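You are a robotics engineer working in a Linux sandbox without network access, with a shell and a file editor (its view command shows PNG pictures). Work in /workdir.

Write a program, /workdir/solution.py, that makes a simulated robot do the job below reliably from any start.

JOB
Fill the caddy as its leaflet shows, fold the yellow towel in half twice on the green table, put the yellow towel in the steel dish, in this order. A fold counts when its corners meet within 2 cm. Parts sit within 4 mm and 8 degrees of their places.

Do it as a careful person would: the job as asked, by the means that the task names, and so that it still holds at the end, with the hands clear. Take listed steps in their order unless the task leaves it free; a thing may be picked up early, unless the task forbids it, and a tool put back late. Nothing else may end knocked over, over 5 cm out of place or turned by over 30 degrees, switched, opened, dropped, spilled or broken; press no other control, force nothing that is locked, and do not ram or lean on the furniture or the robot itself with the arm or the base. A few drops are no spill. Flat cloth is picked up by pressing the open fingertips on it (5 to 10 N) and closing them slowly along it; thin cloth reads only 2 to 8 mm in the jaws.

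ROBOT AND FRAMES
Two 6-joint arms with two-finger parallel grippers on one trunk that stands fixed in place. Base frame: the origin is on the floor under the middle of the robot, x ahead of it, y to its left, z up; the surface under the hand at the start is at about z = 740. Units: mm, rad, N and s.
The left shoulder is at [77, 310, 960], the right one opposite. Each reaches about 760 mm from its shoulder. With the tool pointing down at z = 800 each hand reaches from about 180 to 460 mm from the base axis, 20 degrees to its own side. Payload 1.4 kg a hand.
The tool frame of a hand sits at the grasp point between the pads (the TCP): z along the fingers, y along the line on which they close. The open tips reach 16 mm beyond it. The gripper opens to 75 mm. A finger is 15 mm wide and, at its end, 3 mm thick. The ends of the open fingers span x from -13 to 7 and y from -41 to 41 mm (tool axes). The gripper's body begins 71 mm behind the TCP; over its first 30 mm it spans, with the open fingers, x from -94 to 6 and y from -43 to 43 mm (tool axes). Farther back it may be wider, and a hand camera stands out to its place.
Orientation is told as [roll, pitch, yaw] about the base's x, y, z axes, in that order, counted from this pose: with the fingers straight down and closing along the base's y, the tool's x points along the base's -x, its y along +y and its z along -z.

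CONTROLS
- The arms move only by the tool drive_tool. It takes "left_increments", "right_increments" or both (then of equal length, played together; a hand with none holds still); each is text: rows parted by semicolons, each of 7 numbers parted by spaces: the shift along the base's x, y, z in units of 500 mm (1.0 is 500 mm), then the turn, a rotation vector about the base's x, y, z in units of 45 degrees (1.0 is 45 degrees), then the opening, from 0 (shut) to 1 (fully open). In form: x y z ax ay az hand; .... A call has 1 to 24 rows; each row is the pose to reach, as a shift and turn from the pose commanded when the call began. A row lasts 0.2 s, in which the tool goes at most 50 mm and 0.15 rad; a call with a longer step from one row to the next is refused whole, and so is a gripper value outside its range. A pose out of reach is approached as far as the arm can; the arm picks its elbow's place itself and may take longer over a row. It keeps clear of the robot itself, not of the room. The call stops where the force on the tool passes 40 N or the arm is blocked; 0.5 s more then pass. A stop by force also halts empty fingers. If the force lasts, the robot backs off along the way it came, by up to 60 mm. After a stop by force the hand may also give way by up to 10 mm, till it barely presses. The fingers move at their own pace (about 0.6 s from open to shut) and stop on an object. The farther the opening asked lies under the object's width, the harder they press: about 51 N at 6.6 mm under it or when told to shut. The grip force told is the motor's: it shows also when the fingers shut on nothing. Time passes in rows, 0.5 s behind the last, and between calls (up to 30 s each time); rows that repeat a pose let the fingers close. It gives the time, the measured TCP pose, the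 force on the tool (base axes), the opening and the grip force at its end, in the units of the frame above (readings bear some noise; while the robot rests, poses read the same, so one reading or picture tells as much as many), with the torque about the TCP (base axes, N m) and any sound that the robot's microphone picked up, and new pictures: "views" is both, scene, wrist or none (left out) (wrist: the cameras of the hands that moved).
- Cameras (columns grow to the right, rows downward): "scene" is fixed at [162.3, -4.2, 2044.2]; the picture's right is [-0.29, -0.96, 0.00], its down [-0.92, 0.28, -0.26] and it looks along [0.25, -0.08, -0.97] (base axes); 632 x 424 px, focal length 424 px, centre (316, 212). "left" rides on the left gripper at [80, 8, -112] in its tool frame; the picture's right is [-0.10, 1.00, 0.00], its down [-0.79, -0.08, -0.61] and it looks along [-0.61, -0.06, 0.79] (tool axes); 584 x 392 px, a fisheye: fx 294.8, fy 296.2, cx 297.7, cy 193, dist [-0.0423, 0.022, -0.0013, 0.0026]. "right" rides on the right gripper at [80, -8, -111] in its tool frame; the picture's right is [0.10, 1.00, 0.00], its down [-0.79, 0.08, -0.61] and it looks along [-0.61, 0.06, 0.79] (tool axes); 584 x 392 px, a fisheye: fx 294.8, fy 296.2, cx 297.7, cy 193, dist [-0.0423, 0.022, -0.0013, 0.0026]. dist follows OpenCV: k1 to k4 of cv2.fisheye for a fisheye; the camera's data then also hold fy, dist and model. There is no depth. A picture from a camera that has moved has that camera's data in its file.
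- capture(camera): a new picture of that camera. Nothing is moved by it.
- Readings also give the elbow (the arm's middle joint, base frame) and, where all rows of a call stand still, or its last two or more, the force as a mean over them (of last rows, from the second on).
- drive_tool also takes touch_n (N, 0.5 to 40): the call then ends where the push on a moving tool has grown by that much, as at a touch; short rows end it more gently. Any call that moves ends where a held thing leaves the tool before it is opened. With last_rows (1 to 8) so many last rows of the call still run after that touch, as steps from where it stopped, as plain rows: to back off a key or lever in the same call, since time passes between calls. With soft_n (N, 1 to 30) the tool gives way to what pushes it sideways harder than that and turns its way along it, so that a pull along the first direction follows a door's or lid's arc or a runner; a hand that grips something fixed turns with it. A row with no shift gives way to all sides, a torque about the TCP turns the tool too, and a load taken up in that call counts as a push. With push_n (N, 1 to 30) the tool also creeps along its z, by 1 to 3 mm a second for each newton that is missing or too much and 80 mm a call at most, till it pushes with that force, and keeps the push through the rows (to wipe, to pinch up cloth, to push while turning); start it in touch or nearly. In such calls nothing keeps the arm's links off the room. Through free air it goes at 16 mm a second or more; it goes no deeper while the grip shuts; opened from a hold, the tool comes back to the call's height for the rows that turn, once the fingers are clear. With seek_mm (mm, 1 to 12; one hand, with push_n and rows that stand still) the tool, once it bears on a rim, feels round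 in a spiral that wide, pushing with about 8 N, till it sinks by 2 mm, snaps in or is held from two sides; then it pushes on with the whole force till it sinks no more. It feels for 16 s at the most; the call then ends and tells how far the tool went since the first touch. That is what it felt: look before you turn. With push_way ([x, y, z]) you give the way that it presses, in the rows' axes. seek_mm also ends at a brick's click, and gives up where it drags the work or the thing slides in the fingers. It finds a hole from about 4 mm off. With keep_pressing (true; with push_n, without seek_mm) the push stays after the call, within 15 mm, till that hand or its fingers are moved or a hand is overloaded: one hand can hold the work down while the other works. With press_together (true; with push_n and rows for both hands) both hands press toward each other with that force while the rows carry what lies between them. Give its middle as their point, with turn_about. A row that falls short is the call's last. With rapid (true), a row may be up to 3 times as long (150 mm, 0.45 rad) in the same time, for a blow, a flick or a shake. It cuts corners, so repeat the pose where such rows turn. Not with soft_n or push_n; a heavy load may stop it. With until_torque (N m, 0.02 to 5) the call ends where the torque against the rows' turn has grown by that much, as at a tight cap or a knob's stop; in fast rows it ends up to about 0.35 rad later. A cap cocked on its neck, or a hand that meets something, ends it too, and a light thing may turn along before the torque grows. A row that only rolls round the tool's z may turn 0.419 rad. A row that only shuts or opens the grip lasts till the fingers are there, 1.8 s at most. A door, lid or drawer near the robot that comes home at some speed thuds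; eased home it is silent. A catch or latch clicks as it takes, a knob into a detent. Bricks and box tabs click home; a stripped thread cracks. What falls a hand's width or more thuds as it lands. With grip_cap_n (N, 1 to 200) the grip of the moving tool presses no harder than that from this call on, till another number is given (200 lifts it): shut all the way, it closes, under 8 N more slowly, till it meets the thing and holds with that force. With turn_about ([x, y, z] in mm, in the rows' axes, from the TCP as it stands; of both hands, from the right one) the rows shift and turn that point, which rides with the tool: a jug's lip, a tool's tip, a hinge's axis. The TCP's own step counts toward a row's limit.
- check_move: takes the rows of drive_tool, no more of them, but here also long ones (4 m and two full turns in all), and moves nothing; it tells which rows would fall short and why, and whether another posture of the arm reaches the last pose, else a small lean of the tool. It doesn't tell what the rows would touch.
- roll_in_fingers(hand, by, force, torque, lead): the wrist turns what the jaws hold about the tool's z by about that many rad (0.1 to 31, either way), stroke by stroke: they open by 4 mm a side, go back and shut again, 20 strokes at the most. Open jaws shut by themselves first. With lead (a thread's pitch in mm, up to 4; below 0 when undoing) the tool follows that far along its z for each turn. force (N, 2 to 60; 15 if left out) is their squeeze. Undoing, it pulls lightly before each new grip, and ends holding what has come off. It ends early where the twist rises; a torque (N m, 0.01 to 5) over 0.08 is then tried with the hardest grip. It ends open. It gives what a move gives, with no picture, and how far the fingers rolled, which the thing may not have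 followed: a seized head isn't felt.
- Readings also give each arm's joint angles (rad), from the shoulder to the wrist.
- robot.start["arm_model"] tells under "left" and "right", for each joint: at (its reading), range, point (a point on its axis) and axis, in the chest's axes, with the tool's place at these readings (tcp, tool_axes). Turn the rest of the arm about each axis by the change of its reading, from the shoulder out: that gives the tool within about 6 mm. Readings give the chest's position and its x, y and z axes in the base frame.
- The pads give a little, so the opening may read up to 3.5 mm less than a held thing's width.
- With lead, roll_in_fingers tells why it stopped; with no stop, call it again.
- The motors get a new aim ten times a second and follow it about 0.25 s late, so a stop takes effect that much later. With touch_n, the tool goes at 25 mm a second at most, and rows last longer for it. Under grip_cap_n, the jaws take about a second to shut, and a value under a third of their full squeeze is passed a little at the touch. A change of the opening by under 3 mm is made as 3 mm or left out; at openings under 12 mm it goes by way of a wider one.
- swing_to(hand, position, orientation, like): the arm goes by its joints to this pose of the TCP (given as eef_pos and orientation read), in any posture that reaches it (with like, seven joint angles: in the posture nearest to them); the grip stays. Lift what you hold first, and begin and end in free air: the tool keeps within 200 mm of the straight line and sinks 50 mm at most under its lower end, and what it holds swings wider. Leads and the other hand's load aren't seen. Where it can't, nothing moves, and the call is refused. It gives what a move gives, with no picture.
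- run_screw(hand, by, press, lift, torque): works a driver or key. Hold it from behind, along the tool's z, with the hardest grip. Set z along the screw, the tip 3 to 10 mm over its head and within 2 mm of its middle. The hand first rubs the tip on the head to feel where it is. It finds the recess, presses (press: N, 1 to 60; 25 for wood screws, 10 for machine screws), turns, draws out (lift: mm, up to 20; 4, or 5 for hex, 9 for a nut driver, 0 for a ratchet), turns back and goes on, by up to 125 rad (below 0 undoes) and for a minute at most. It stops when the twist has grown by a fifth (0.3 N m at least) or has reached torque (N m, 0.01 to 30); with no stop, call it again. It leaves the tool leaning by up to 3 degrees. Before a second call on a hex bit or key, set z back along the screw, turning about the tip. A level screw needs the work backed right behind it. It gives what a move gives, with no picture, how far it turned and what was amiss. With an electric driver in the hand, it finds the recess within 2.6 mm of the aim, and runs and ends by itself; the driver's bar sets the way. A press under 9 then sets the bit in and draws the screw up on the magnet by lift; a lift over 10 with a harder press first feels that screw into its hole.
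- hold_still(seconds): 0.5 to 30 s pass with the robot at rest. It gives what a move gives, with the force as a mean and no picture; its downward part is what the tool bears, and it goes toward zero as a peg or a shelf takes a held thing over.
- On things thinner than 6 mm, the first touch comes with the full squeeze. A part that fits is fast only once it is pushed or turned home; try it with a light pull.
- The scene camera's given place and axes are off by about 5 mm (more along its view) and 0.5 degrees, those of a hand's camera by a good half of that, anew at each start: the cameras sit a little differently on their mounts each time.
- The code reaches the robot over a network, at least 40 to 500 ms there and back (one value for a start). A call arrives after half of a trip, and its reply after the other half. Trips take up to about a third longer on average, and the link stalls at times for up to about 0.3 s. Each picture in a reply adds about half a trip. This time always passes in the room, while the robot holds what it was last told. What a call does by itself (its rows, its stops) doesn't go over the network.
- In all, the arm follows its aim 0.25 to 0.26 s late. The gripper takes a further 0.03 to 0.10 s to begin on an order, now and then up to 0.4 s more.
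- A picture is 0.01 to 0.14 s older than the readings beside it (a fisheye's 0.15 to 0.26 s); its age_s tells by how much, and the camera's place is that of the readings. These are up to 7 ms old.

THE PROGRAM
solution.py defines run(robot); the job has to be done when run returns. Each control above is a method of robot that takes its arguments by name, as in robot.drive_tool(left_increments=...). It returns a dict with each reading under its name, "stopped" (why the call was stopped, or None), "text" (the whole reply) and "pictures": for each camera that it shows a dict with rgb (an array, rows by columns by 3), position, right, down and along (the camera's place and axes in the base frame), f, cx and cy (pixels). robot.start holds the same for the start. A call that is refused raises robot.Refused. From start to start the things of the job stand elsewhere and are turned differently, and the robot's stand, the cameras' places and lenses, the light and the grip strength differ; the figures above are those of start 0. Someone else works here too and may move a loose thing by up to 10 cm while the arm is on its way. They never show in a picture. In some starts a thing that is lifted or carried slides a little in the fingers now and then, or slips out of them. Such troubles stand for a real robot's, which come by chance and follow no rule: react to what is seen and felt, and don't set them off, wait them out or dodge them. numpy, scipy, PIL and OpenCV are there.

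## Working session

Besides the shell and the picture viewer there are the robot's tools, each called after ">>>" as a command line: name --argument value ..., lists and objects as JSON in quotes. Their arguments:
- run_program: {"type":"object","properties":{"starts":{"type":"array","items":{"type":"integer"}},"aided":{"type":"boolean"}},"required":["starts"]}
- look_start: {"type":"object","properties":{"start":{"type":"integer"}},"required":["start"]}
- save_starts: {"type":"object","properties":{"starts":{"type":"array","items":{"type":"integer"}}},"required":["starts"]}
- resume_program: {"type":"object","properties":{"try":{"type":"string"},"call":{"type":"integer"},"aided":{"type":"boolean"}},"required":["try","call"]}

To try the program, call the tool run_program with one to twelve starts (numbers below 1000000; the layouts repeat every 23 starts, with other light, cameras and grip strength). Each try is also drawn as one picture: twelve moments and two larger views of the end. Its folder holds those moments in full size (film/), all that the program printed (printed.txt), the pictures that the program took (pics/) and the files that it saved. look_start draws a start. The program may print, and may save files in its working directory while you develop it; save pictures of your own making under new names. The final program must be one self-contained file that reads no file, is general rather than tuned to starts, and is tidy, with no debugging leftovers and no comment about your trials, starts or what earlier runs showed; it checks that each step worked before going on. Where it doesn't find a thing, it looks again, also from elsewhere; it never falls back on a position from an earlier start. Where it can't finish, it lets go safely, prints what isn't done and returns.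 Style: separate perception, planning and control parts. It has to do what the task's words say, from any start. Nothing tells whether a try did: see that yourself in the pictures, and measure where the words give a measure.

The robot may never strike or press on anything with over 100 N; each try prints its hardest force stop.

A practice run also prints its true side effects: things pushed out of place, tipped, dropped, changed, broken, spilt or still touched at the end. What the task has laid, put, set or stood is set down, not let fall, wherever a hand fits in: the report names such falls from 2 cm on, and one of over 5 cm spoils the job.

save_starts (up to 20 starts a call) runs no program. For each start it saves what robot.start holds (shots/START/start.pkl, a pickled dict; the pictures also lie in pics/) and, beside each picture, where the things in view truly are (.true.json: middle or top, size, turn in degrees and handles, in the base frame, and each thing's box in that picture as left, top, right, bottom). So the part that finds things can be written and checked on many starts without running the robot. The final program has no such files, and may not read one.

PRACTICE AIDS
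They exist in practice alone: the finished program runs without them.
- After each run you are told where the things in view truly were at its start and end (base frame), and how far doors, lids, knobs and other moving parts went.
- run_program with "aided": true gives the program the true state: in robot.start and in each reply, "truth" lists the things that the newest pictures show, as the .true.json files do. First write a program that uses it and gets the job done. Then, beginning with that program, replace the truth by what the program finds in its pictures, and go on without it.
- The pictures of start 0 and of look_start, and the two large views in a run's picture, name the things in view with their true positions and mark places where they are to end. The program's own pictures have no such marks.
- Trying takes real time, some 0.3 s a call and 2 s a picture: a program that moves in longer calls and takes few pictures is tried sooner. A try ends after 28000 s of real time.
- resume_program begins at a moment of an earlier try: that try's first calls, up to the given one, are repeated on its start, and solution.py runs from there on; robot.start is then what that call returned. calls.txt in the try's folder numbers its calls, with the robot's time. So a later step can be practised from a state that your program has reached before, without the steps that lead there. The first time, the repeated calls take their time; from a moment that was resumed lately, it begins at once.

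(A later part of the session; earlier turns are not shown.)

```bash
cd /workdir && cat src/f_rig.py src/g_moves.py
```

```text
from e_cloth import *  # build: drop

# ======================================================================================
# Control: the arms, moved in true poses
# ======================================================================================
MOST_ROWS = 24
JOINT_STIFFNESS = 1000.0 * np.array([80.0, 80.0, 80.0, 10.0, 10.0, 10.0])


class Arm:
    """One arm's latest readings and the pose that it was last told to take."""

    def __init__(self, side, start):
        self.side = side
        self.kinematics = Kinematics(start["arm_model"][side], np.array(start["chest position"], float))
        self.take(start)
        self.aim, self.opening = self.read, FULL_OPENING
        self.aim_is_exact = True
        self.nominal_mount = self.read.inverse() @ Camera(start["pictures"][side]).pose

    def take(self, reply):
        def reading(name):
            return np.array(reply[f"{self.side}_{name}"], float)

        turn = Rotation.from_euler("xyz", reading("orientation")).as_matrix()
        self.read = Pose(reading("eef_pos"), turn @ FINGERS_DOWN)
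        self.q = reading("joint angles")[list(Kinematics.MOVING)]
        self.force = reading("mean force" if f"{self.side}_mean force" in reply else "wrist_force")
        self.width = float(reading("grip_width"))

    def give(self, pose, force, point):
        """How far the command must lie beyond `pose` for the hand to exert `force` at `point`."""
        q = self.kinematics.inverse(pose)[0]
        tool, points, axes = self.kinematics.chain(q)
        torques = np.cross(axes, point - points) @ force
        return tool.twist_to(self.kinematics.forward(q + torques / JOINT_STIFFNESS))


class Rig:
    """Drives the robot: turns true poses into rows, follows the commands and takes pictures."""

    def __init__(self, robot):
        self.robot = robot
        self.arms = {side: Arm(side, robot.start) for side in SIDES}
        self.kinematics = {side: arm.kinematics for side, arm in self.arms.items()}
        self.calibration = Calibration(self.kinematics)
        self.reply = robot.start
        for side, arm in self.arms.items():
            view = View(side, robot.start["pictures"][side], arm.read, arm.q, arm.width)
            self.calibration.mounts[side] = measure_mount([view], arm.nominal_mount)

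    def hand(self, side):
        """Where the hand truly is."""
        return self.calibration.true_tool(side, self.arms[side].read, self.arms[side].q)

    def drive(self, paths, openings=None, **options):
        """Play commanded poses (and openings in mm) row by row; tells whether all rows ran."""
        openings = openings or {}
        count = max(len(rows) for rows in (*paths.values(), *openings.values()))
        for first in range(0, count, MOST_ROWS):
            arguments = {}
            for side in {*paths, *openings}:
                arm = self.arms[side]
                path, widths = paths.get(side, [arm.aim]), openings.get(side, [arm.opening])
                rows = []
                for k in range(first, min(count, first + MOST_ROWS)):
                    pose, width = path[min(k, len(path) - 1)], widths[min(k, len(widths) - 1)]
                    twist = arm.aim.twist_to(pose)
                    numbers = [*twist[:3] / 500, *twist[3:] / (math.pi / 4), np.clip(width / FULL_OPENING, 0, 1)]
                    rows.append(" ".join(f"{number:.5f}" for number in numbers))
                arguments[f"{side}_increments"] = "; ".join(rows)
                arm.aim, arm.opening = pose, width
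            self.take(self.robot.drive_tool(views="none", **arguments, **options))
            if self.reply["stopped"] is not None or "out of reach" in self.reply["text"]:
                for side in {*paths, *openings}:
                    self.arms[side].aim, self.arms[side].aim_is_exact = self.arms[side].read, False
                return False
        return True

    def renew_aim(self, side):
        """In free air, give the arm its aim anew if a call that ended early has left that in doubt."""
        arm = self.arms[side]
        if arm.aim_is_exact:
            return
        angles = Rotation.from_matrix(arm.aim.R @ FINGERS_DOWN.T).as_euler("xyz")
        note('renew', side, arm.aim.twist_to(arm.read) * [1, 1, 1, 57, 57, 57])
        try:
            self.take(self.robot.swing_to(hand=side, position=arm.aim.p.tolist(), orientation=angles.tolist(),
                                          like=[float(angle) for angle in self.reply[f"{side}_joint angles"]]))
        except self.robot.Refused as refusal:
            note('refused', refusal)
            return
        note('renewed', side, arm.aim.twist_to(arm.read) * [1, 1, 1, 57, 57, 57], self.reply['stopped'])
        arm.aim_is_exact = self.reply["stopped"] is None

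    def take(self, reply):
        self.reply = reply
        for arm in self.arms.values():
            arm.take(reply)

    def follow(self, ways, step=45.0, turn=0.13, rest=1, openings=None, **options):
        """Move the hands through true poses on straight lines; all hands pass their n-th pose together."""
        paths = {side: [] for side in ways}
        for k in range(max(len(way) for way in ways.values())):
            legs = {}
            for side, way in ways.items():
                start = paths[side][-1] if paths[side] else self.arms[side].aim
                legs[side] = (start, self.calibration.reading_for(side, way[min(k, len(way) - 1)]))
            count = max(len(straight(start, end, step, turn)) for start, end in legs.values())
            for side, (start, end) in legs.items():
                paths[side] += [start.toward(end, (n + 1) / count) for n in range(count)]
        return self.drive({side: path + path[-1:] * rest for side, path in paths.items()}, openings, **options)

    def move(self, side, *way, opening=None, **options):
        return self.follow({side: way}, openings=None if opening is None else {side: [opening]}, **options)

    def play(self, side, poses, openings=None):
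        """Move the hand through true poses, one a row."""
        path = [self.calibration.reading_for(side, pose) for pose in poses]
        return self.drive({side: straight(self.arms[side].aim, path[0]) + path[1:]}, openings and {side: openings})

    def nudge(self, twists, step=20.0, rest=1, **options):
        """Shift the commands by these twists, whatever they were."""
        paths = {side: straight(self.arms[side].aim, self.arms[side].aim.nudged(twist), step, 0.1)
                 for side, twist in twists.items()}
        return self.drive({side: path + path[-1:] * rest for side, path in paths.items()}, **options)

    def settle(self, goals, tolerance=0.6, rounds=3):
        """Correct the commands until the hands rest at these true poses."""
        for _ in range(rounds):
            misses = {side: self.hand(side).twist_to(goal) for side, goal in goals.items()}
            misses = {side: miss for side, miss in misses.items()
                      if max(np.linalg.norm(miss[:3]), 60 * np.linalg.norm(miss[3:])) > tolerance}
            if not misses or not self.nudge(misses):
                break

    def grip(self, openings, rows=4, **options):
        """Bring the fingers to these openings (mm) evenly over so many rows."""
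        ramps = {side: list(np.linspace(self.arms[side].opening, width, rows + 1)[1:])
                 for side, width in openings.items()}
        return self.drive({}, ramps, **options)

    def picture(self, side):
        """A new view from the resting hand, placed by the arm's model."""
        arm = self.arms[side]
        picture = self.robot.capture(camera=side)["pictures"][side]
        read = Camera(picture).pose @ arm.nominal_mount.inverse()
        view = View(side, picture, read, arm.kinematics.inverse(read)[0], arm.width)
        view.mask_hand(self.calibration.mounts[side])
        self.calibration.place(view)
        return view
from f_rig import *  # build: drop

# Hand poses (x, y, z, yaw, tilt) from which the cameras together see all of the table that the arms reach.
STATIONS = {"left": [(280, 230, 960, -0.15, -0.05), (400, 130, 1000, -0.35, 0.15), (450, 170, 1010, -0.15, 0.45),
                     (460, 400, 1010, 0.1, 0.35), (330, 450, 970, 0.3, 0.05)],
            "right": [(280, -570, 970, -0.6, 0.05), (400, -520, 1010, -0.3, 0.3), (460, -300, 1010, 0.0, 0.45),
                      (410, -130, 1000, 0.2, 0.2), (260, -110, 960, 0.6, 0.0)]}
STATION_SHIFTS = ((0.0, 0.0, 0.0), (-25.0, 45.0, 25.0), (-10.0, -45.0, -15.0))


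class Trouble(Exception):
    """A step did not go as planned; whoever asked for it may look again and retry."""


class Load:
    """A part in a hand, at `grip` in the tool frame."""

    def __init__(self, name, grip):
        self.name, self.shape, self.grip = name, SHAPES[name], grip

    def balls(self):
        balls = self.shape.balls()
        return np.column_stack([self.grip.to_world(balls[:, :3]), balls[:, 3]])

    def solid(self, hand):
        return Solid(self.shape, hand @ self.grip)


class Operator:
    """Planned moves and looks, shared by the steps of the job."""

    def __init__(self, robot):
        self.rig = Rig(robot)
        self.calibration = self.rig.calibration
        self.scene = Scene(self.calibration)
        self.space = Space(self.scene)
        self.loads = {side: None for side in SIDES}
        self.surveys = 0

    def note_arms(self):
        for side in SIDES:
            self.space.note_arm(side, self.rig.hand(side), self.rig.arms[side].opening)

    def go(self, side, goal, opening=None, ignore=(), lift=0.0):
        """Take the hand to a true pose through free air, after lifting it straight up by `lift`."""
        self.note_arms()
        width, load = max(self.rig.arms[side].width, opening or 0.0), self.loads[side]
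        start = self.rig.hand(side).shifted(lift * UP)
        way = self.space.route(side, start, goal, width, load and load.balls(), ignore)
        if way is None:
            raise Trouble(f"the {side} hand has no free way")
        first = straight(self.rig.hand(side), start, 20.0) + [start] if lift else []
        if not self.rig.move(side, *first, *way, opening=opening, step=49.5, turn=0.148):
            raise Trouble(f"the {side} hand was stopped on its way")
        if goal.p[2] > TABLE_Z + 150.0:
            self.rig.renew_aim(side)
        self.rig.settle({side: goal}, 9.0, 1)
        if np.linalg.norm(self.rig.hand(side).p - goal.p) > 15.0:
            raise Trouble(f"the {side} hand has not arrived")

    def rise(self, side, height):
        """Lift the hand by up to this much, as straight as its reach allows."""
        hand = self.rig.hand(side)
        for rise in np.arange(height, 0.0, -10.0):
            goal = self.space.lifted(side, hand, hand.p[2] + rise)
            if goal is not None and np.linalg.norm((goal.p - hand.p)[:2]) < 0.4 * rise:
                self.rig.move(side, goal, step=20.0)
                return

    def rest_pose(self, side):
        sign = 1.0 if side == "left" else -1.0
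        return Pose((260.0, sign * 520.0, 960.0), hand_axes(sign * 0.8, 0.1))

    def park(self, side):
        if np.linalg.norm(self.rig.hand(side).p - self.rest_pose(side).p) > 30.0:
            self.go(side, self.rest_pose(side))

    def look(self, side, expect_caddy=False):
        """A view from the hand, placed exactly; the scene learns from it."""
        view = self.rig.picture(side)
        held = [load.solid(self.rig.hand(hand)) for hand, load in self.loads.items() if load]
        view.shows_caddy = self.scene.align(view, held)
        if view.shows_caddy is False and expect_caddy:
            view.shows_caddy = self.scene.find_caddy([view], held)
        self.scene.check_parts(view, held)
        return view

    def view(self, side, points, heights, avoid=(), expect_caddy=False):
        """Move the open hand to where its camera shows the points, and look."""
        self.note_arms()
        pose = self.space.viewpoint(side, np.atleast_2d(points), heights, self.rig.hand(side), avoid)
        if pose is None:
            raise Trouble(f"the {side} hand has no place to look from")
        self.go(side, pose, None if self.loads[side] else FULL_OPENING)
        return self.look(side, expect_caddy)

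    def survey(self):
        """Look over the whole table with both hands, from other places each time, and find everything anew."""
        views, shift = [], STATION_SHIFTS[self.surveys % len(STATION_SHIFTS)]
        self.surveys += 1
        for side in SIDES if self.scene.things else ():
            self.park(side)
        for stations in zip(*STATIONS.values()):
            goals = {side: Pose(np.add(station[:3], shift), hand_axes(*station[3:]))
                     for side, station in zip(STATIONS, stations)}
            ways = {side: self.space.sweep(side, self.rig.hand(side), goal) for side, goal in goals.items()}
            self.rig.follow(ways, 49.5, 0.148, rest=2, openings={side: [FULL_OPENING] for side in SIDES})
            views += [self.rig.picture(side) for side in SIDES]
        self.scene.take_in(views, [load.name for load in self.loads.values() if load])
```

```bash
cd /workdir && cat src/a_geom.py src/d_towel.py src/e_cloth.py
```

```text
import functools
import itertools
import math

import cv2
import numpy as np
from scipy import ndimage, optimize
from scipy.spatial import distance
from scipy.spatial.transform import Rotation

# ======================================================================================
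# Geometry
# ======================================================================================
SIDES = ("left", "right")
UP = np.array([0.0, 0.0, 1.0])
FINGERS_DOWN = np.diag([-1.0, 1.0, -1.0])


def unit(v):
    v = np.asarray(v, float)
    return v / max(np.linalg.norm(v), 1e-12)


def wrap(angle):
    return (angle + math.pi) % (2 * math.pi) - math.pi


def skew(v):
    return np.array([[0.0, -v[2], v[1]], [v[2], 0.0, -v[0]], [-v[1], v[0], 0.0]])


def rot(vector):
    """Rotation matrix of a rotation vector."""
    angle = math.sqrt(vector[0] ** 2 + vector[1] ** 2 + vector[2] ** 2)
    if angle < 1e-12:
        return np.eye(3)
    k = skew(np.asarray(vector, float) / angle)
    return np.eye(3) + math.sin(angle) * k + (1 - math.cos(angle)) * (k @ k)


def rotvec(matrix):
    return cv2.Rodrigues(np.ascontiguousarray(matrix))[0].ravel()


def rot_z(angle):
    return rot((0.0, 0.0, angle))


def heading(angle):
    return np.array([math.cos(angle), math.sin(angle), 0.0])


def bearing(v):
    return math.atan2(v[1], v[0])


def at_height(point, z):
    return np.array([point[0], point[1], z], float)


def hand_axes(yaw, tilt=0.0, lean=0.0):
    """Tool axes: fingers down, camera looking along `yaw`, tips tilted that way and leant to its left."""
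    return rot_z(yaw) @ rot((lean, 0.0, 0.0)) @ rot((0.0, -tilt, 0.0)) @ FINGERS_DOWN


class Pose:
    """A rigid placement: position p (mm) and axes R (as columns)."""

    def __init__(self, p, R):
        self.p = np.array(p, float)
        self.R = np.array(R, float)

    def __matmul__(self, other):
        return Pose(self.p + self.R @ other.p, self.R @ other.R)

    def inverse(self):
        return Pose(-self.R.T @ self.p, self.R.T)

    def to_world(self, points):
        return np.asarray(points, float) @ self.R.T + self.p

    def to_local(self, points):
        return (np.asarray(points, float) - self.p) @ self.R

    def shifted(self, shift):
        return Pose(self.p + np.asarray(shift, float), self.R)

    def nudged(self, twist):
        """Shifted by twist[:3] and turned about its own origin by twist[3:], both in world axes."""
        return Pose(self.p + twist[:3], rot(twist[3:6]) @ self.R)

    def twist_to(self, other):
        return np.concatenate([other.p - self.p, rotvec(other.R @ self.R.T)])

    def toward(self, other, share):
        return self.nudged(self.twist_to(other) * share)


class Kinematics:
    """Forward and inverse kinematics of one arm, built from the robot's own arm model."""

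    MOVING = (0, 1, 3, 4, 5, 6)
    SQUARE = np.array([0.0, 0.0, math.pi / 2, math.pi / 2, math.pi / 2, 0.0])

    def __init__(self, model, chest):
        pick = list(self.MOVING)
        self.limits = np.array(model["range"], float)[pick]
        self.zero = np.array(model["at"], float)[pick]
        self.axes = np.array([unit(a) for a in np.array(model["axis"], float)[pick]])
        self.points = np.array(model["point"], float)[pick] + chest
        self.tool = Pose(np.array(model["tcp"]) + chest,
                         Rotation.from_matrix(np.array(model["tool_axes"]).T).as_matrix())
        self.tool, self.points, self.axes = self.chain(self.SQUARE)
        self.axes = np.round(self.axes)
        self.tool.R = FINGERS_DOWN.copy()
        self.zero = self.SQUARE
        self.base = self.points[0]
        self.upper = (self.points[2] - self.points[1])[[0, 2]]
        self.fore = (self.points[3] - self.points[2])[[0, 2]]
        self.drop = self.points[3][2] - self.points[4][2]
        self.wrist_in_tool = self.tool.to_local(at_height(self.points[5], self.points[4][2]))

    def chain(self, q):
        """The tool's pose, with a point on each joint's axis and that axis."""
        R, p = np.eye(3), np.zeros(3)
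        points, axes = [], []
        for axis, point, turn in zip(self.axes, self.points, np.asarray(q) - self.zero):
            points.append(R @ point + p)
            axes.append(R @ axis)
            step = rot(axis * turn)
            p = p + R @ (point - step @ point)
            R = R @ step
        return Pose(R @ self.tool.p + p, R @ self.tool.R), np.array(points), np.array(axes)

    def forward(self, q):
        return self.chain(q)[0]

    def inverse(self, pose):
        """Elbow-up joint angles and their least margin to any limit (negative: out of reach)."""
        wrist = pose.to_world(self.wrist_in_tool)
        azimuth = bearing(wrist - self.base)
        R = rot_z(-azimuth) @ pose.R
        z = R[:, 2]
        side = math.asin(min(1.0, max(-1.0, z[1])))
        pitch = math.atan2(-z[0], -z[2])
        rest = (rot((0.0, pitch, 0.0)) @ rot((side, 0.0, 0.0))).T @ R @ FINGERS_DOWN.T
        roll = math.atan2(rest[1, 0], rest[0, 0])
        out = math.hypot(*(wrist - self.base)[:2]) - (self.points[1][0] - self.base[0])
        u = out + self.drop * math.sin(pitch)
        v = wrist[2] - self.points[1][2] + self.drop * math.cos(pitch)
        a, b, c = math.hypot(*self.upper), math.hypot(*self.fore), math.hypot(u, v)
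        stretch = (a + b - 6.0 - c) / 60.0
        c = min(max(c, abs(a - b) + 1.0), a + b - 1e-6)
        inner = math.acos((a * a + c * c - b * b) / (2 * a * c))
        bend = math.pi - math.acos((a * a + b * b - c * c) / (2 * a * b))
        shoulder = math.atan2(u, v) - inner - math.atan2(*self.upper)
        elbow = bend - (math.atan2(*self.fore) - math.atan2(*self.upper))
        q = self.SQUARE + np.array([azimuth * self.axes[0][2], shoulder, elbow, pitch - shoulder - elbow,
                                    side * self.axes[4][0], roll * self.axes[5][2]])
        return q, min(stretch, float(np.min(q - self.limits[:, 0])), float(np.min(self.limits[:, 1] - q)))

    def margin(self, pose):
        return self.inverse(pose)[1]

    def azimuth(self, point):
        return bearing(np.asarray(point)[:2] - self.base[:2])


class Camera:
    """A pinhole or fisheye camera; the axes of its pose are the picture's right, down and along."""

    def __init__(self, picture, pose=None):
        self.picture = picture
        axes = np.array([picture["right"], picture["down"], picture["along"]], float).T
        self.pose = pose or Pose(picture["position"], Rotation.from_matrix(axes).as_matrix())
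        self.focal = np.array([picture["f"], picture.get("fy", picture["f"])], float)
        self.centre = np.array([picture["cx"], picture["cy"]], float)
        self.dist = np.array(picture["dist"], float) if picture.get("model") == "fisheye" else None
        self.height, self.width = picture["rgb"].shape[:2]

    def at(self, pose):
        return Camera(self.picture, pose)

    def _bend(self, theta):
        t2, k = theta * theta, self.dist
        return theta * (1 + t2 * (k[0] + t2 * (k[1] + t2 * (k[2] + t2 * k[3]))))

    def project_local(self, local):
        if self.dist is None:
            return local[..., :2] / np.maximum(local[..., 2:], 1e-6) * self.focal + self.centre
        across = np.maximum(np.hypot(local[..., 0], local[..., 1]), 1e-9)
        scale = self._bend(np.minimum(np.arctan2(across, local[..., 2]), 1.6)) / across
        return local[..., :2] * scale[..., None] * self.focal + self.centre

    def project(self, points):
        return self.project_local(self.pose.to_local(points))

    def local_rays(self, pixels):
        flat = (np.asarray(pixels, float) - self.centre) / self.focal
        size = np.maximum(np.linalg.norm(flat, axis=-1), 1e-9)
        if self.dist is None:
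            theta = np.arctan(size)
        else:
            table = np.linspace(0.0, 1.6, 800)
            theta = np.interp(size, self._bend(table), table)
        return np.concatenate([flat * (np.sin(theta) / size)[..., None], np.cos(theta)[..., None]], axis=-1)

    def rays(self, pixels):
        return self.local_rays(pixels) @ self.pose.R.T

    def on_plane(self, pixels, z):
        rays = self.rays(pixels)
        reach = (z - self.pose.p[2]) / np.minimum(rays[..., 2], -1e-3)
        return self.pose.p + rays * reach[..., None]


def note(*a):  # build: drop
    import dev; dev.note(*a)  # build: drop
from c_things import *  # build: drop

# ======================================================================================
# Perception: the towel
# ======================================================================================
CLOTH_Z = TABLE_Z + 3.0
TOWEL_WIDTH, TOWEL_LENGTH = 278.0, 385.0


def fit_line(points):
    """A point on the best straight line through the points, its direction and their scatter about it."""
    middle = points.mean(axis=0)
    values, vectors = np.linalg.eigh((points - middle).T @ (points - middle) / len(points))
    direction = vectors[:, -1] * (np.sign(vectors[:, -1] @ (points[-1] - points[0])) or 1.0)
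    return middle, direction, math.sqrt(max(values[-2], 0.0))


def crossing(first, second):
    """Where two level lines (point, direction) meet."""
    (p, u), (q, v) = first[:2], second[:2]
    return p + u * np.cross(q - p, v)[2] / (np.cross(u, v)[2] + 1e-9)


class Corner:
    """A corner of the outline; `ahead` leaves it anticlockwise along the outline and `behind` clockwise."""

    def __init__(self, point, ahead, behind, flaw, index):
        self.point, self.ahead, self.behind, self.flaw, self.index = point, ahead, behind, flaw, index
        self.inward = unit(ahead + behind)

    def placed(self, pose):
        return Corner(pose.to_world(self.point), pose.R @ self.ahead, pose.R @ self.behind, self.flaw, self.index)


class Hem:
    """A short side of the towel that lies free between two corners, named as seen from outside the cloth."""

    def __init__(self, left, right):
        self.left, self.right = left, right
        self.span, self.along = np.linalg.norm(right.point - left.point), unit(right.point - left.point)
        self.flaw = left.flaw + right.flaw


class TowelMap:
    """The towel's outline on the table, put together from views."""

    STEP = 2.0

    def __init__(self, middle, half=450.0, cell=2.0, z=CLOTH_Z):
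        self.grid, self.z = Grid(np.asarray(middle)[:2] - half, np.asarray(middle)[:2] + half, cell), z
        self.points = self.grid.points(z)
        self.rgb = np.full(self.points.shape, np.nan, np.float32)
        self.quality = np.zeros(self.grid.shape)
        self.bare = np.zeros(self.grid.shape, bool)
        self.mask = self.bare.copy()
        self.outline = np.zeros((0, 3))
        self.eyes = []

    def add(self, view, hidden=None):
        rgb = view.colours(self.points)
        sight = view.camera.pose.p - self.points
        length = np.linalg.norm(sight, axis=-1)
        quality = np.where(np.isfinite(rgb[..., 0]), (sight[..., 2] / length) ** 3 * 300.0 / (length + 300.0), 0.0)
        if hidden is not None:
            quality[hidden(view.camera.pose.p, self.points)] = 0.0
        better = quality > self.quality
        self.rgb[better], self.quality[better] = rgb[better], quality[better]
        self.bare |= ndimage.binary_erosion(is_table(rgb) & (quality > 0.1))
        self.eyes.append(view.camera.pose.p)
        self._trace()

    def _trace(self):
        mask = ndimage.binary_closing(is_towel(self.rgb) & ~self.bare, iterations=2)
        labels, count = ndimage.label(ndimage.binary_opening(mask))
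        sizes = np.bincount(labels.ravel())[1:] * self.grid.cell ** 2
        if count == 0 or sizes.max() < 1500.0:
            self.mask, self.outline = np.zeros_like(mask), np.zeros((0, 3))
            return
        self.mask = ndimage.binary_fill_holes(ndimage.binary_dilation(labels == sizes.argmax() + 1) & mask)
        fine = cv2.resize(cv2.GaussianBlur(self.mask.astype(np.float32), (0, 0), 0.7), None, fx=2, fy=2)
        contours = cv2.findContours((fine > 0.42).astype(np.uint8), cv2.RETR_EXTERNAL, cv2.CHAIN_APPROX_NONE)[0]
        points = self.grid.place(max(contours, key=len)[:, 0, ::-1] / 2.0 - 0.25, self.z)
        points = ndimage.gaussian_filter1d(points, 1.0, axis=0, mode="wrap")
        points = points[::-1] if np.cross(points, np.roll(points, -1, axis=0))[:, 2].sum() < 0 else points
        run = np.concatenate([[0.0], np.cumsum(np.linalg.norm(np.diff(points, axis=0), axis=1))])
        self.outline = np.stack([np.interp(np.arange(0.0, run[-1], self.STEP), run, axis) for axis in points.T], 1)

    @property
    def area(self):
        return self.mask.sum() * self.grid.cell ** 2

    @property
    def middle(self):
        return self.points[self.mask].mean(axis=0)

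    def doubtful(self, least=0.2):
        """Points of the outline next to which the table has not been seen well."""
        near = ndimage.minimum_filter(self.quality, 7)
        return self.outline[self.grid.lookup(near, self.outline) < least]

    def stretch(self, index, first, last):
        """The outline from `first` to `last` mm onward from the point with this index."""
        steps = np.arange(round(first / self.STEP), round(last / self.STEP), 1 if last > first else -1)
        return self.outline[(index + steps) % len(self.outline)]

    def corners(self):
        """The outline's convex corners, those most like a flat, free corner of the cloth first."""
        if len(self.outline) < 60:
            return []
        ahead, behind = (np.roll(self.outline, k, axis=0) - self.outline for k in (-10, 10))
        angles = np.arctan2(np.cross(ahead, behind)[:, 2], np.sum(ahead * behind, axis=1)) % (2 * math.pi)
        peaks = (angles == ndimage.minimum_filter1d(angles, 17, mode="wrap")) & (angles < 2.5)
        shade = np.nan_to_num(self.rgb[..., 0])
        seen = ndimage.minimum_filter(self.quality, 5) > 0.05
        corners = []
        for index in np.flatnonzero(peaks):
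            lines = [fit_line(self.stretch(index, sign * 6.0, sign * 46.0)) for sign in (1.0, -1.0)]
            point, angle = crossing(*lines), math.acos(np.clip(lines[0][1] @ lines[1][1], -1.0, 1.0))
            blunt = np.linalg.norm(self.stretch(index, -10.0, 10.0) - point, axis=1).min()
            point = point if blunt < 8.0 else self.outline[index]
            patch = point + np.array([a * lines[0][1] + b * lines[1][1]
                                      for a in range(7, 46, 4) for b in range(7, 46, 4) if a + b < 62])
            tones = self.grid.lookup(shade, patch)
            flaw = ((angle - math.pi / 2) / 0.3) ** 2 + (max(blunt - 2.0, 0.0) / 3.0) ** 2
            flaw += (lines[0][2] ** 2 + lines[1][2] ** 2) / 1.2 ** 2 + (tones.std() / (tones.mean() + 1) / 0.1) ** 2
            if self.grid.lookup(seen, self.stretch(index, -20.0, 20.0)).min() > 0.5:
                corners.append(Corner(point, lines[0][1], lines[1][1], math.sqrt(flaw), index))
        return sorted(corners, key=lambda corner: corner.flaw)

    def corner_near(self, point, reach=30.0):
        near = [corner for corner in self.corners() if np.linalg.norm((corner.point - point)[:2]) < reach]
        return near[0] if near else None

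    def hems(self, worst=2.0):
        """The stretches of the outline that are short sides of the towel, the flattest first."""
        hems = []
        for left, right in itertools.permutations([corner for corner in self.corners() if corner.flaw < worst], 2):
            hem, run = Hem(left, right), self.STEP * ((right.index - left.index) % len(self.outline))
            if not -55.0 < hem.span - TOWEL_WIDTH < 12.0 or run > 1.08 * hem.span:
                continue
            edge, inward = self.stretch(left.index, 16.0, run - 16.0), np.cross(UP, hem.along)
            border = np.concatenate([edge + depth * inward for depth in (8.0, 14.0, 20.0, 26.0)])
            shades = self.grid.lookup(np.nan_to_num(self.rgb[..., 0]), border)
            even = np.abs((edge - left.point) @ inward).max() < 20.0
            if even and shades.std() < 0.08 * shades.mean() and min(left.ahead @ hem.along, -right.behind @ hem.along) > 0.92:
                hems.append(hem)
        return sorted(hems, key=lambda hem: hem.flaw)


class Heap(Thing):
    """The towel as something to keep clear of: a mound over its outline."""

    def __init__(self, towel):
        self.grid, self.middle = towel.grid, towel.middle
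        self.gaps = towel.grid.cell * (ndimage.distance_transform_edt(~towel.mask)
                                       - ndimage.distance_transform_edt(towel.mask))

    def distance(self, points):
        gaps, heights = self.grid.lookup(self.gaps, points, 200.0), np.asarray(points)[..., 2] - TABLE_Z
        return np.maximum(np.maximum(gaps + 8.0, heights - 55.0), 0.7 * (gaps + heights))

    def hides(self, eye, points):
        rays = line_of_sight(eye, points)[0]
        return np.any([self.distance(points - back * rays) < -3.0 for back in (10.0, 25.0, 40.0)], axis=0)
from e_transfer import *  # build: drop

# ======================================================================================
# Planning: pinching, dragging and folding cloth
# ======================================================================================
PINCH_OPENING = 40.0
EDGE_INSET, END_INSET = 16.0, 5.0
SIGHT_HEIGHT = 90.0
OUTWARD = {"left": 1.0, "right": -1.0}
# Holding a hem, the hands face each other; the right one leans back to make room.
HEM_TILTS = {"left": 0.0, "right": 0.2}


def tilt_of(pose):
    """The angle between the pose's z axis and the vertical."""
    return math.acos(min(1.0, abs(pose.R[2, 2])))


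class Pinch:
    """Two fingertips that stand on the cloth at a corner and close across its hem "ahead" or "behind".

    The hand looks along that hem (sense 1) or back (sense -1), with its tips tilted that way by `tilt` at least.
    """

    def __init__(self, side, corner, hem, sense=1.0, tilt=0.0, opening=PINCH_OPENING):
        self.side, self.corner, self.hem, self.sense, self.tilt, self.opening = side, corner, hem, sense, tilt, opening
        along, beside = (corner.ahead, corner.behind) if hem == "ahead" else (corner.behind, corner.ahead)
        self.inward, self.yaw = unit(beside - (beside @ along) * along), bearing(sense * along)
        self.depth = opening + END_INSET
        self.inset = EDGE_INSET + self.depth * np.clip((beside @ along) / max(beside @ self.inward, 0.1), 0.0, 0.5)
        self.point = corner.point + self.inset * along + (self.depth - opening / 2) * self.inward
        self.point[2] = CLOTH_Z - 2.0

    def anew(self, corner, opening):
        return Pinch(self.side, corner, self.hem, self.sense, self.tilt, opening)


class Drag:
    """A corner's way over the table, as the poses of the hand that has pinched it."""

    def __init__(self, pinch, way, cost):
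        self.pinch, self.way, self.cost = pinch, way, cost


class ClothPlanner:
    """Chooses where the towel is folded, and the hands' poses on it."""

    def __init__(self, space):
        self.space, self.scene = space, space.scene

    def site(self):
        """The middle of the folded towel's near side, and the least y of the caddy's middle that leaves room for it."""
        table, dish = self.scene.calibration.table.p, self.scene.things["dish"].pose
        dish_edge = dish.p[1] + np.abs(dish.R[1, :2]) @ DISH_HALF[:2]
        room = TOWEL_WIDTH / 2 + 75.0 + CADDY_HALF[0]
        farthest = table[1] + TABLE_HALF[1] - CADDY_HALF[0] - 30.0
        y = max(min(-70.0, farthest - room), dish_edge + TOWEL_WIDTH / 2 + 35.0)
        return Pose((max(300.0, table[0] - TABLE_HALF[0] + 70.0), y, CLOTH_Z), np.eye(3)), min(y + room, farthest)

    def hand_at(self, side, point, yaw, tilt=0.0, rise=0.0, lean=False, most=0.85):
        """The hand with its fingertips at the point, tilted as much more as it takes to reach there and `rise` higher.

        Without `lean` it tilts about the line on which the fingers close, so that both tips stay level.
        None if `most` is not enough.
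        """
        azimuth = self.space.kinematics[side].azimuth(point)
        for more in np.arange(0.0, most + 0.01, 0.05):
            axes = (rot(-more * heading(azimuth + math.pi / 2)) @ hand_axes(yaw, tilt) if lean
                    else hand_axes(yaw, tilt + more * np.sign(math.cos(yaw - azimuth))))
            pose = tip_pose(point, axes)
            if self.space.reaches(side, pose, 0.1) and self.space.reaches(side, pose.shifted(rise * UP), 0.06):
                return pose
        return None

    def free(self, side, pose, opening=PINCH_OPENING):
        return self.space.clearance(side, pose, opening, ignore=("towel", "arm")) > 6.0

    def pinch_hand(self, pinch):
        """The hand's pose for the pinch, or None."""
        pose = self.hand_at(pinch.side, pinch.point, pinch.yaw, pinch.tilt, 45.0, most=0.65 - pinch.tilt)
        return pose if pose is not None and self.free(pinch.side, pose, pinch.opening) else None

    def drag(self, side, corner, end, inward, slack=(0.0, 0.3, -0.3, 0.6, -0.6, 0.9, -0.9)):
        """The best drag that leaves the corner at `end` with the cloth about toward `inward`; or None."""
        drags = []
        for hem, sense in itertools.product(("ahead", "behind"), (1.0, -1.0)):
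            pinch = Pinch(side, corner, hem, sense)
            first = self.pinch_hand(pinch)
            for turn in slack if first is not None else ():
                whole = wrap(bearing(inward) + turn - bearing(corner.inward))
                shift = end + rot_z(whole) @ (pinch.point + pinch.opening / 2 * pinch.inward - corner.point) - pinch.point
                count = 2 + int(np.linalg.norm(shift) / 70.0)
                way = [self.hand_at(side, at_height(pinch.point + k / count * shift, CLOTH_Z + 18.0 * (k < count)),
                                    pinch.yaw + k / count * whole, rise=45.0, lean=True, most=0.7)
                       for k in range(1, count + 1)]
                if all(pose is not None and self.free(side, pose) for pose in way):
                    cost = abs(turn) + 2.0 * tilt_of(first) + tilt_of(way[-1]) + 3.0 * abs(way[-1].R[2, 1])
                    drags.append(Drag(pinch, way, cost))
                    break
        return min(drags, key=lambda drag: drag.cost, default=None)

    def room(self, points):
        """The least distance of points on the table from its edges and from the things on it."""
        gaps = [thing.distance(points + 5.0 * UP) for name, thing in self.scene.things.items() if name != "towel"]
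        return float(np.min([*gaps, self.scene.calibration.inside_table(points)]))

    def stretch(self, corner):
        """The best drag that draws the corner out of the heap, so that the hem behind it straightens; or None."""
        anchor = corner.point + 165.0 * corner.behind
        choices = []
        for turn, length in itertools.product(np.arange(-0.9, 1.21, 0.15), (130.0, 160.0, 190.0, 220.0)):
            end = corner.point - length * (rot_z(turn) @ corner.behind)
            span, back = np.linalg.norm(end - anchor), unit(anchor - end)
            room = self.room(np.linspace(end, end + min(span, TOWEL_WIDTH) * back, 12))
            reach = min(np.linalg.norm((end - kinematics.base)[:2]) for kinematics in self.space.kinematics.values())
            merit = min(span, 350.0) + 1.5 * min(room, 45.0) - 25.0 * abs(turn - 0.3) - 0.5 * max(reach - 580.0, 0.0)
            if room > 5.0 and reach < 660.0:
                choices.append((merit, end, rot_z(-math.pi / 4) @ back))
        for side in SIDES[::-1]:
            for merit, end, inward in sorted(choices, key=lambda choice: -choice[0])[:12]:
                drag = self.drag(side, corner, end, inward)
                if drag is not None:
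                    return drag
        return None

    def align(self, hem, site):
        """The drag that should bring the hem nearest to where both hands can take it; or None."""
        places = {"left": site.to_world((50.0, 120.0, 0.0)), "right": site.to_world((50.0, -165.0, 0.0))}
        choices = []
        for end, (beyond, handicap) in itertools.product(SIDES, ((0.0, 0.0), (110.0, 100.0))):
            corner, goal = getattr(hem, end), places[end] + (beyond, 0.0, 0.0)
            trailing = getattr(hem, other(end)).point - goal
            trailing = goal + unit(trailing) * min(np.linalg.norm(trailing), TOWEL_WIDTH)
            miss = np.linalg.norm(trailing - places[other(end)]) + handicap + 100.0 * (end == "right")
            if np.linalg.norm(goal - corner.point) > 60.0:
                choices.append((miss, corner, goal, heading(-0.6 * OUTWARD[end])))
        drags = (self.drag(side, *choice[1:]) for choice in sorted(choices, key=lambda choice: choice[0])
                 for side in SIDES[::-1])
        return next(filter(None, drags), None)

    def hem_pinches(self, hem):
        """The pinches with which both hands take the hem, and the left hand's step that straightens it; or None."""
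        pinches = [Pinch("left", hem.left, "ahead", tilt=HEM_TILTS["left"]),
                   Pinch("right", hem.right, "behind", tilt=HEM_TILTS["right"])]
        left, right = map(self.pinch_hand, pinches)
        if hem.along[1] > -0.64 or left is None or right is None:
            return None
        step = -max(TOWEL_WIDTH - hem.span, 0.0) * hem.along
        left = left.shifted(step + 15.0 * UP)
        gap = self.space.gap(self.space.balls("left", left, 0.0), self.space.balls("right", right, PINCH_OPENING))
        return (*pinches, step) if gap > 20.0 and self.free("left", left) and self.space.reaches("left", left) else None

    def hem_hands(self, line, insets, ahead, height, lean=True):
        """The hands that hold the hem stretched, `ahead` of this line on the table and `height` above it; or None."""
        hands = {}
        for side in SIDES:
            point = line.to_world((ahead, OUTWARD[side] * (TOWEL_WIDTH / 2 - insets[side] - 1.5), height))
            yaw = bearing(-OUTWARD[side] * line.R[:, 1])
            hands[side] = self.hand_at(side, point, yaw, HEM_TILTS[side], 0.0 if lean else 45.0, lean, 1.1)
        return None if None in hands.values() else hands
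```

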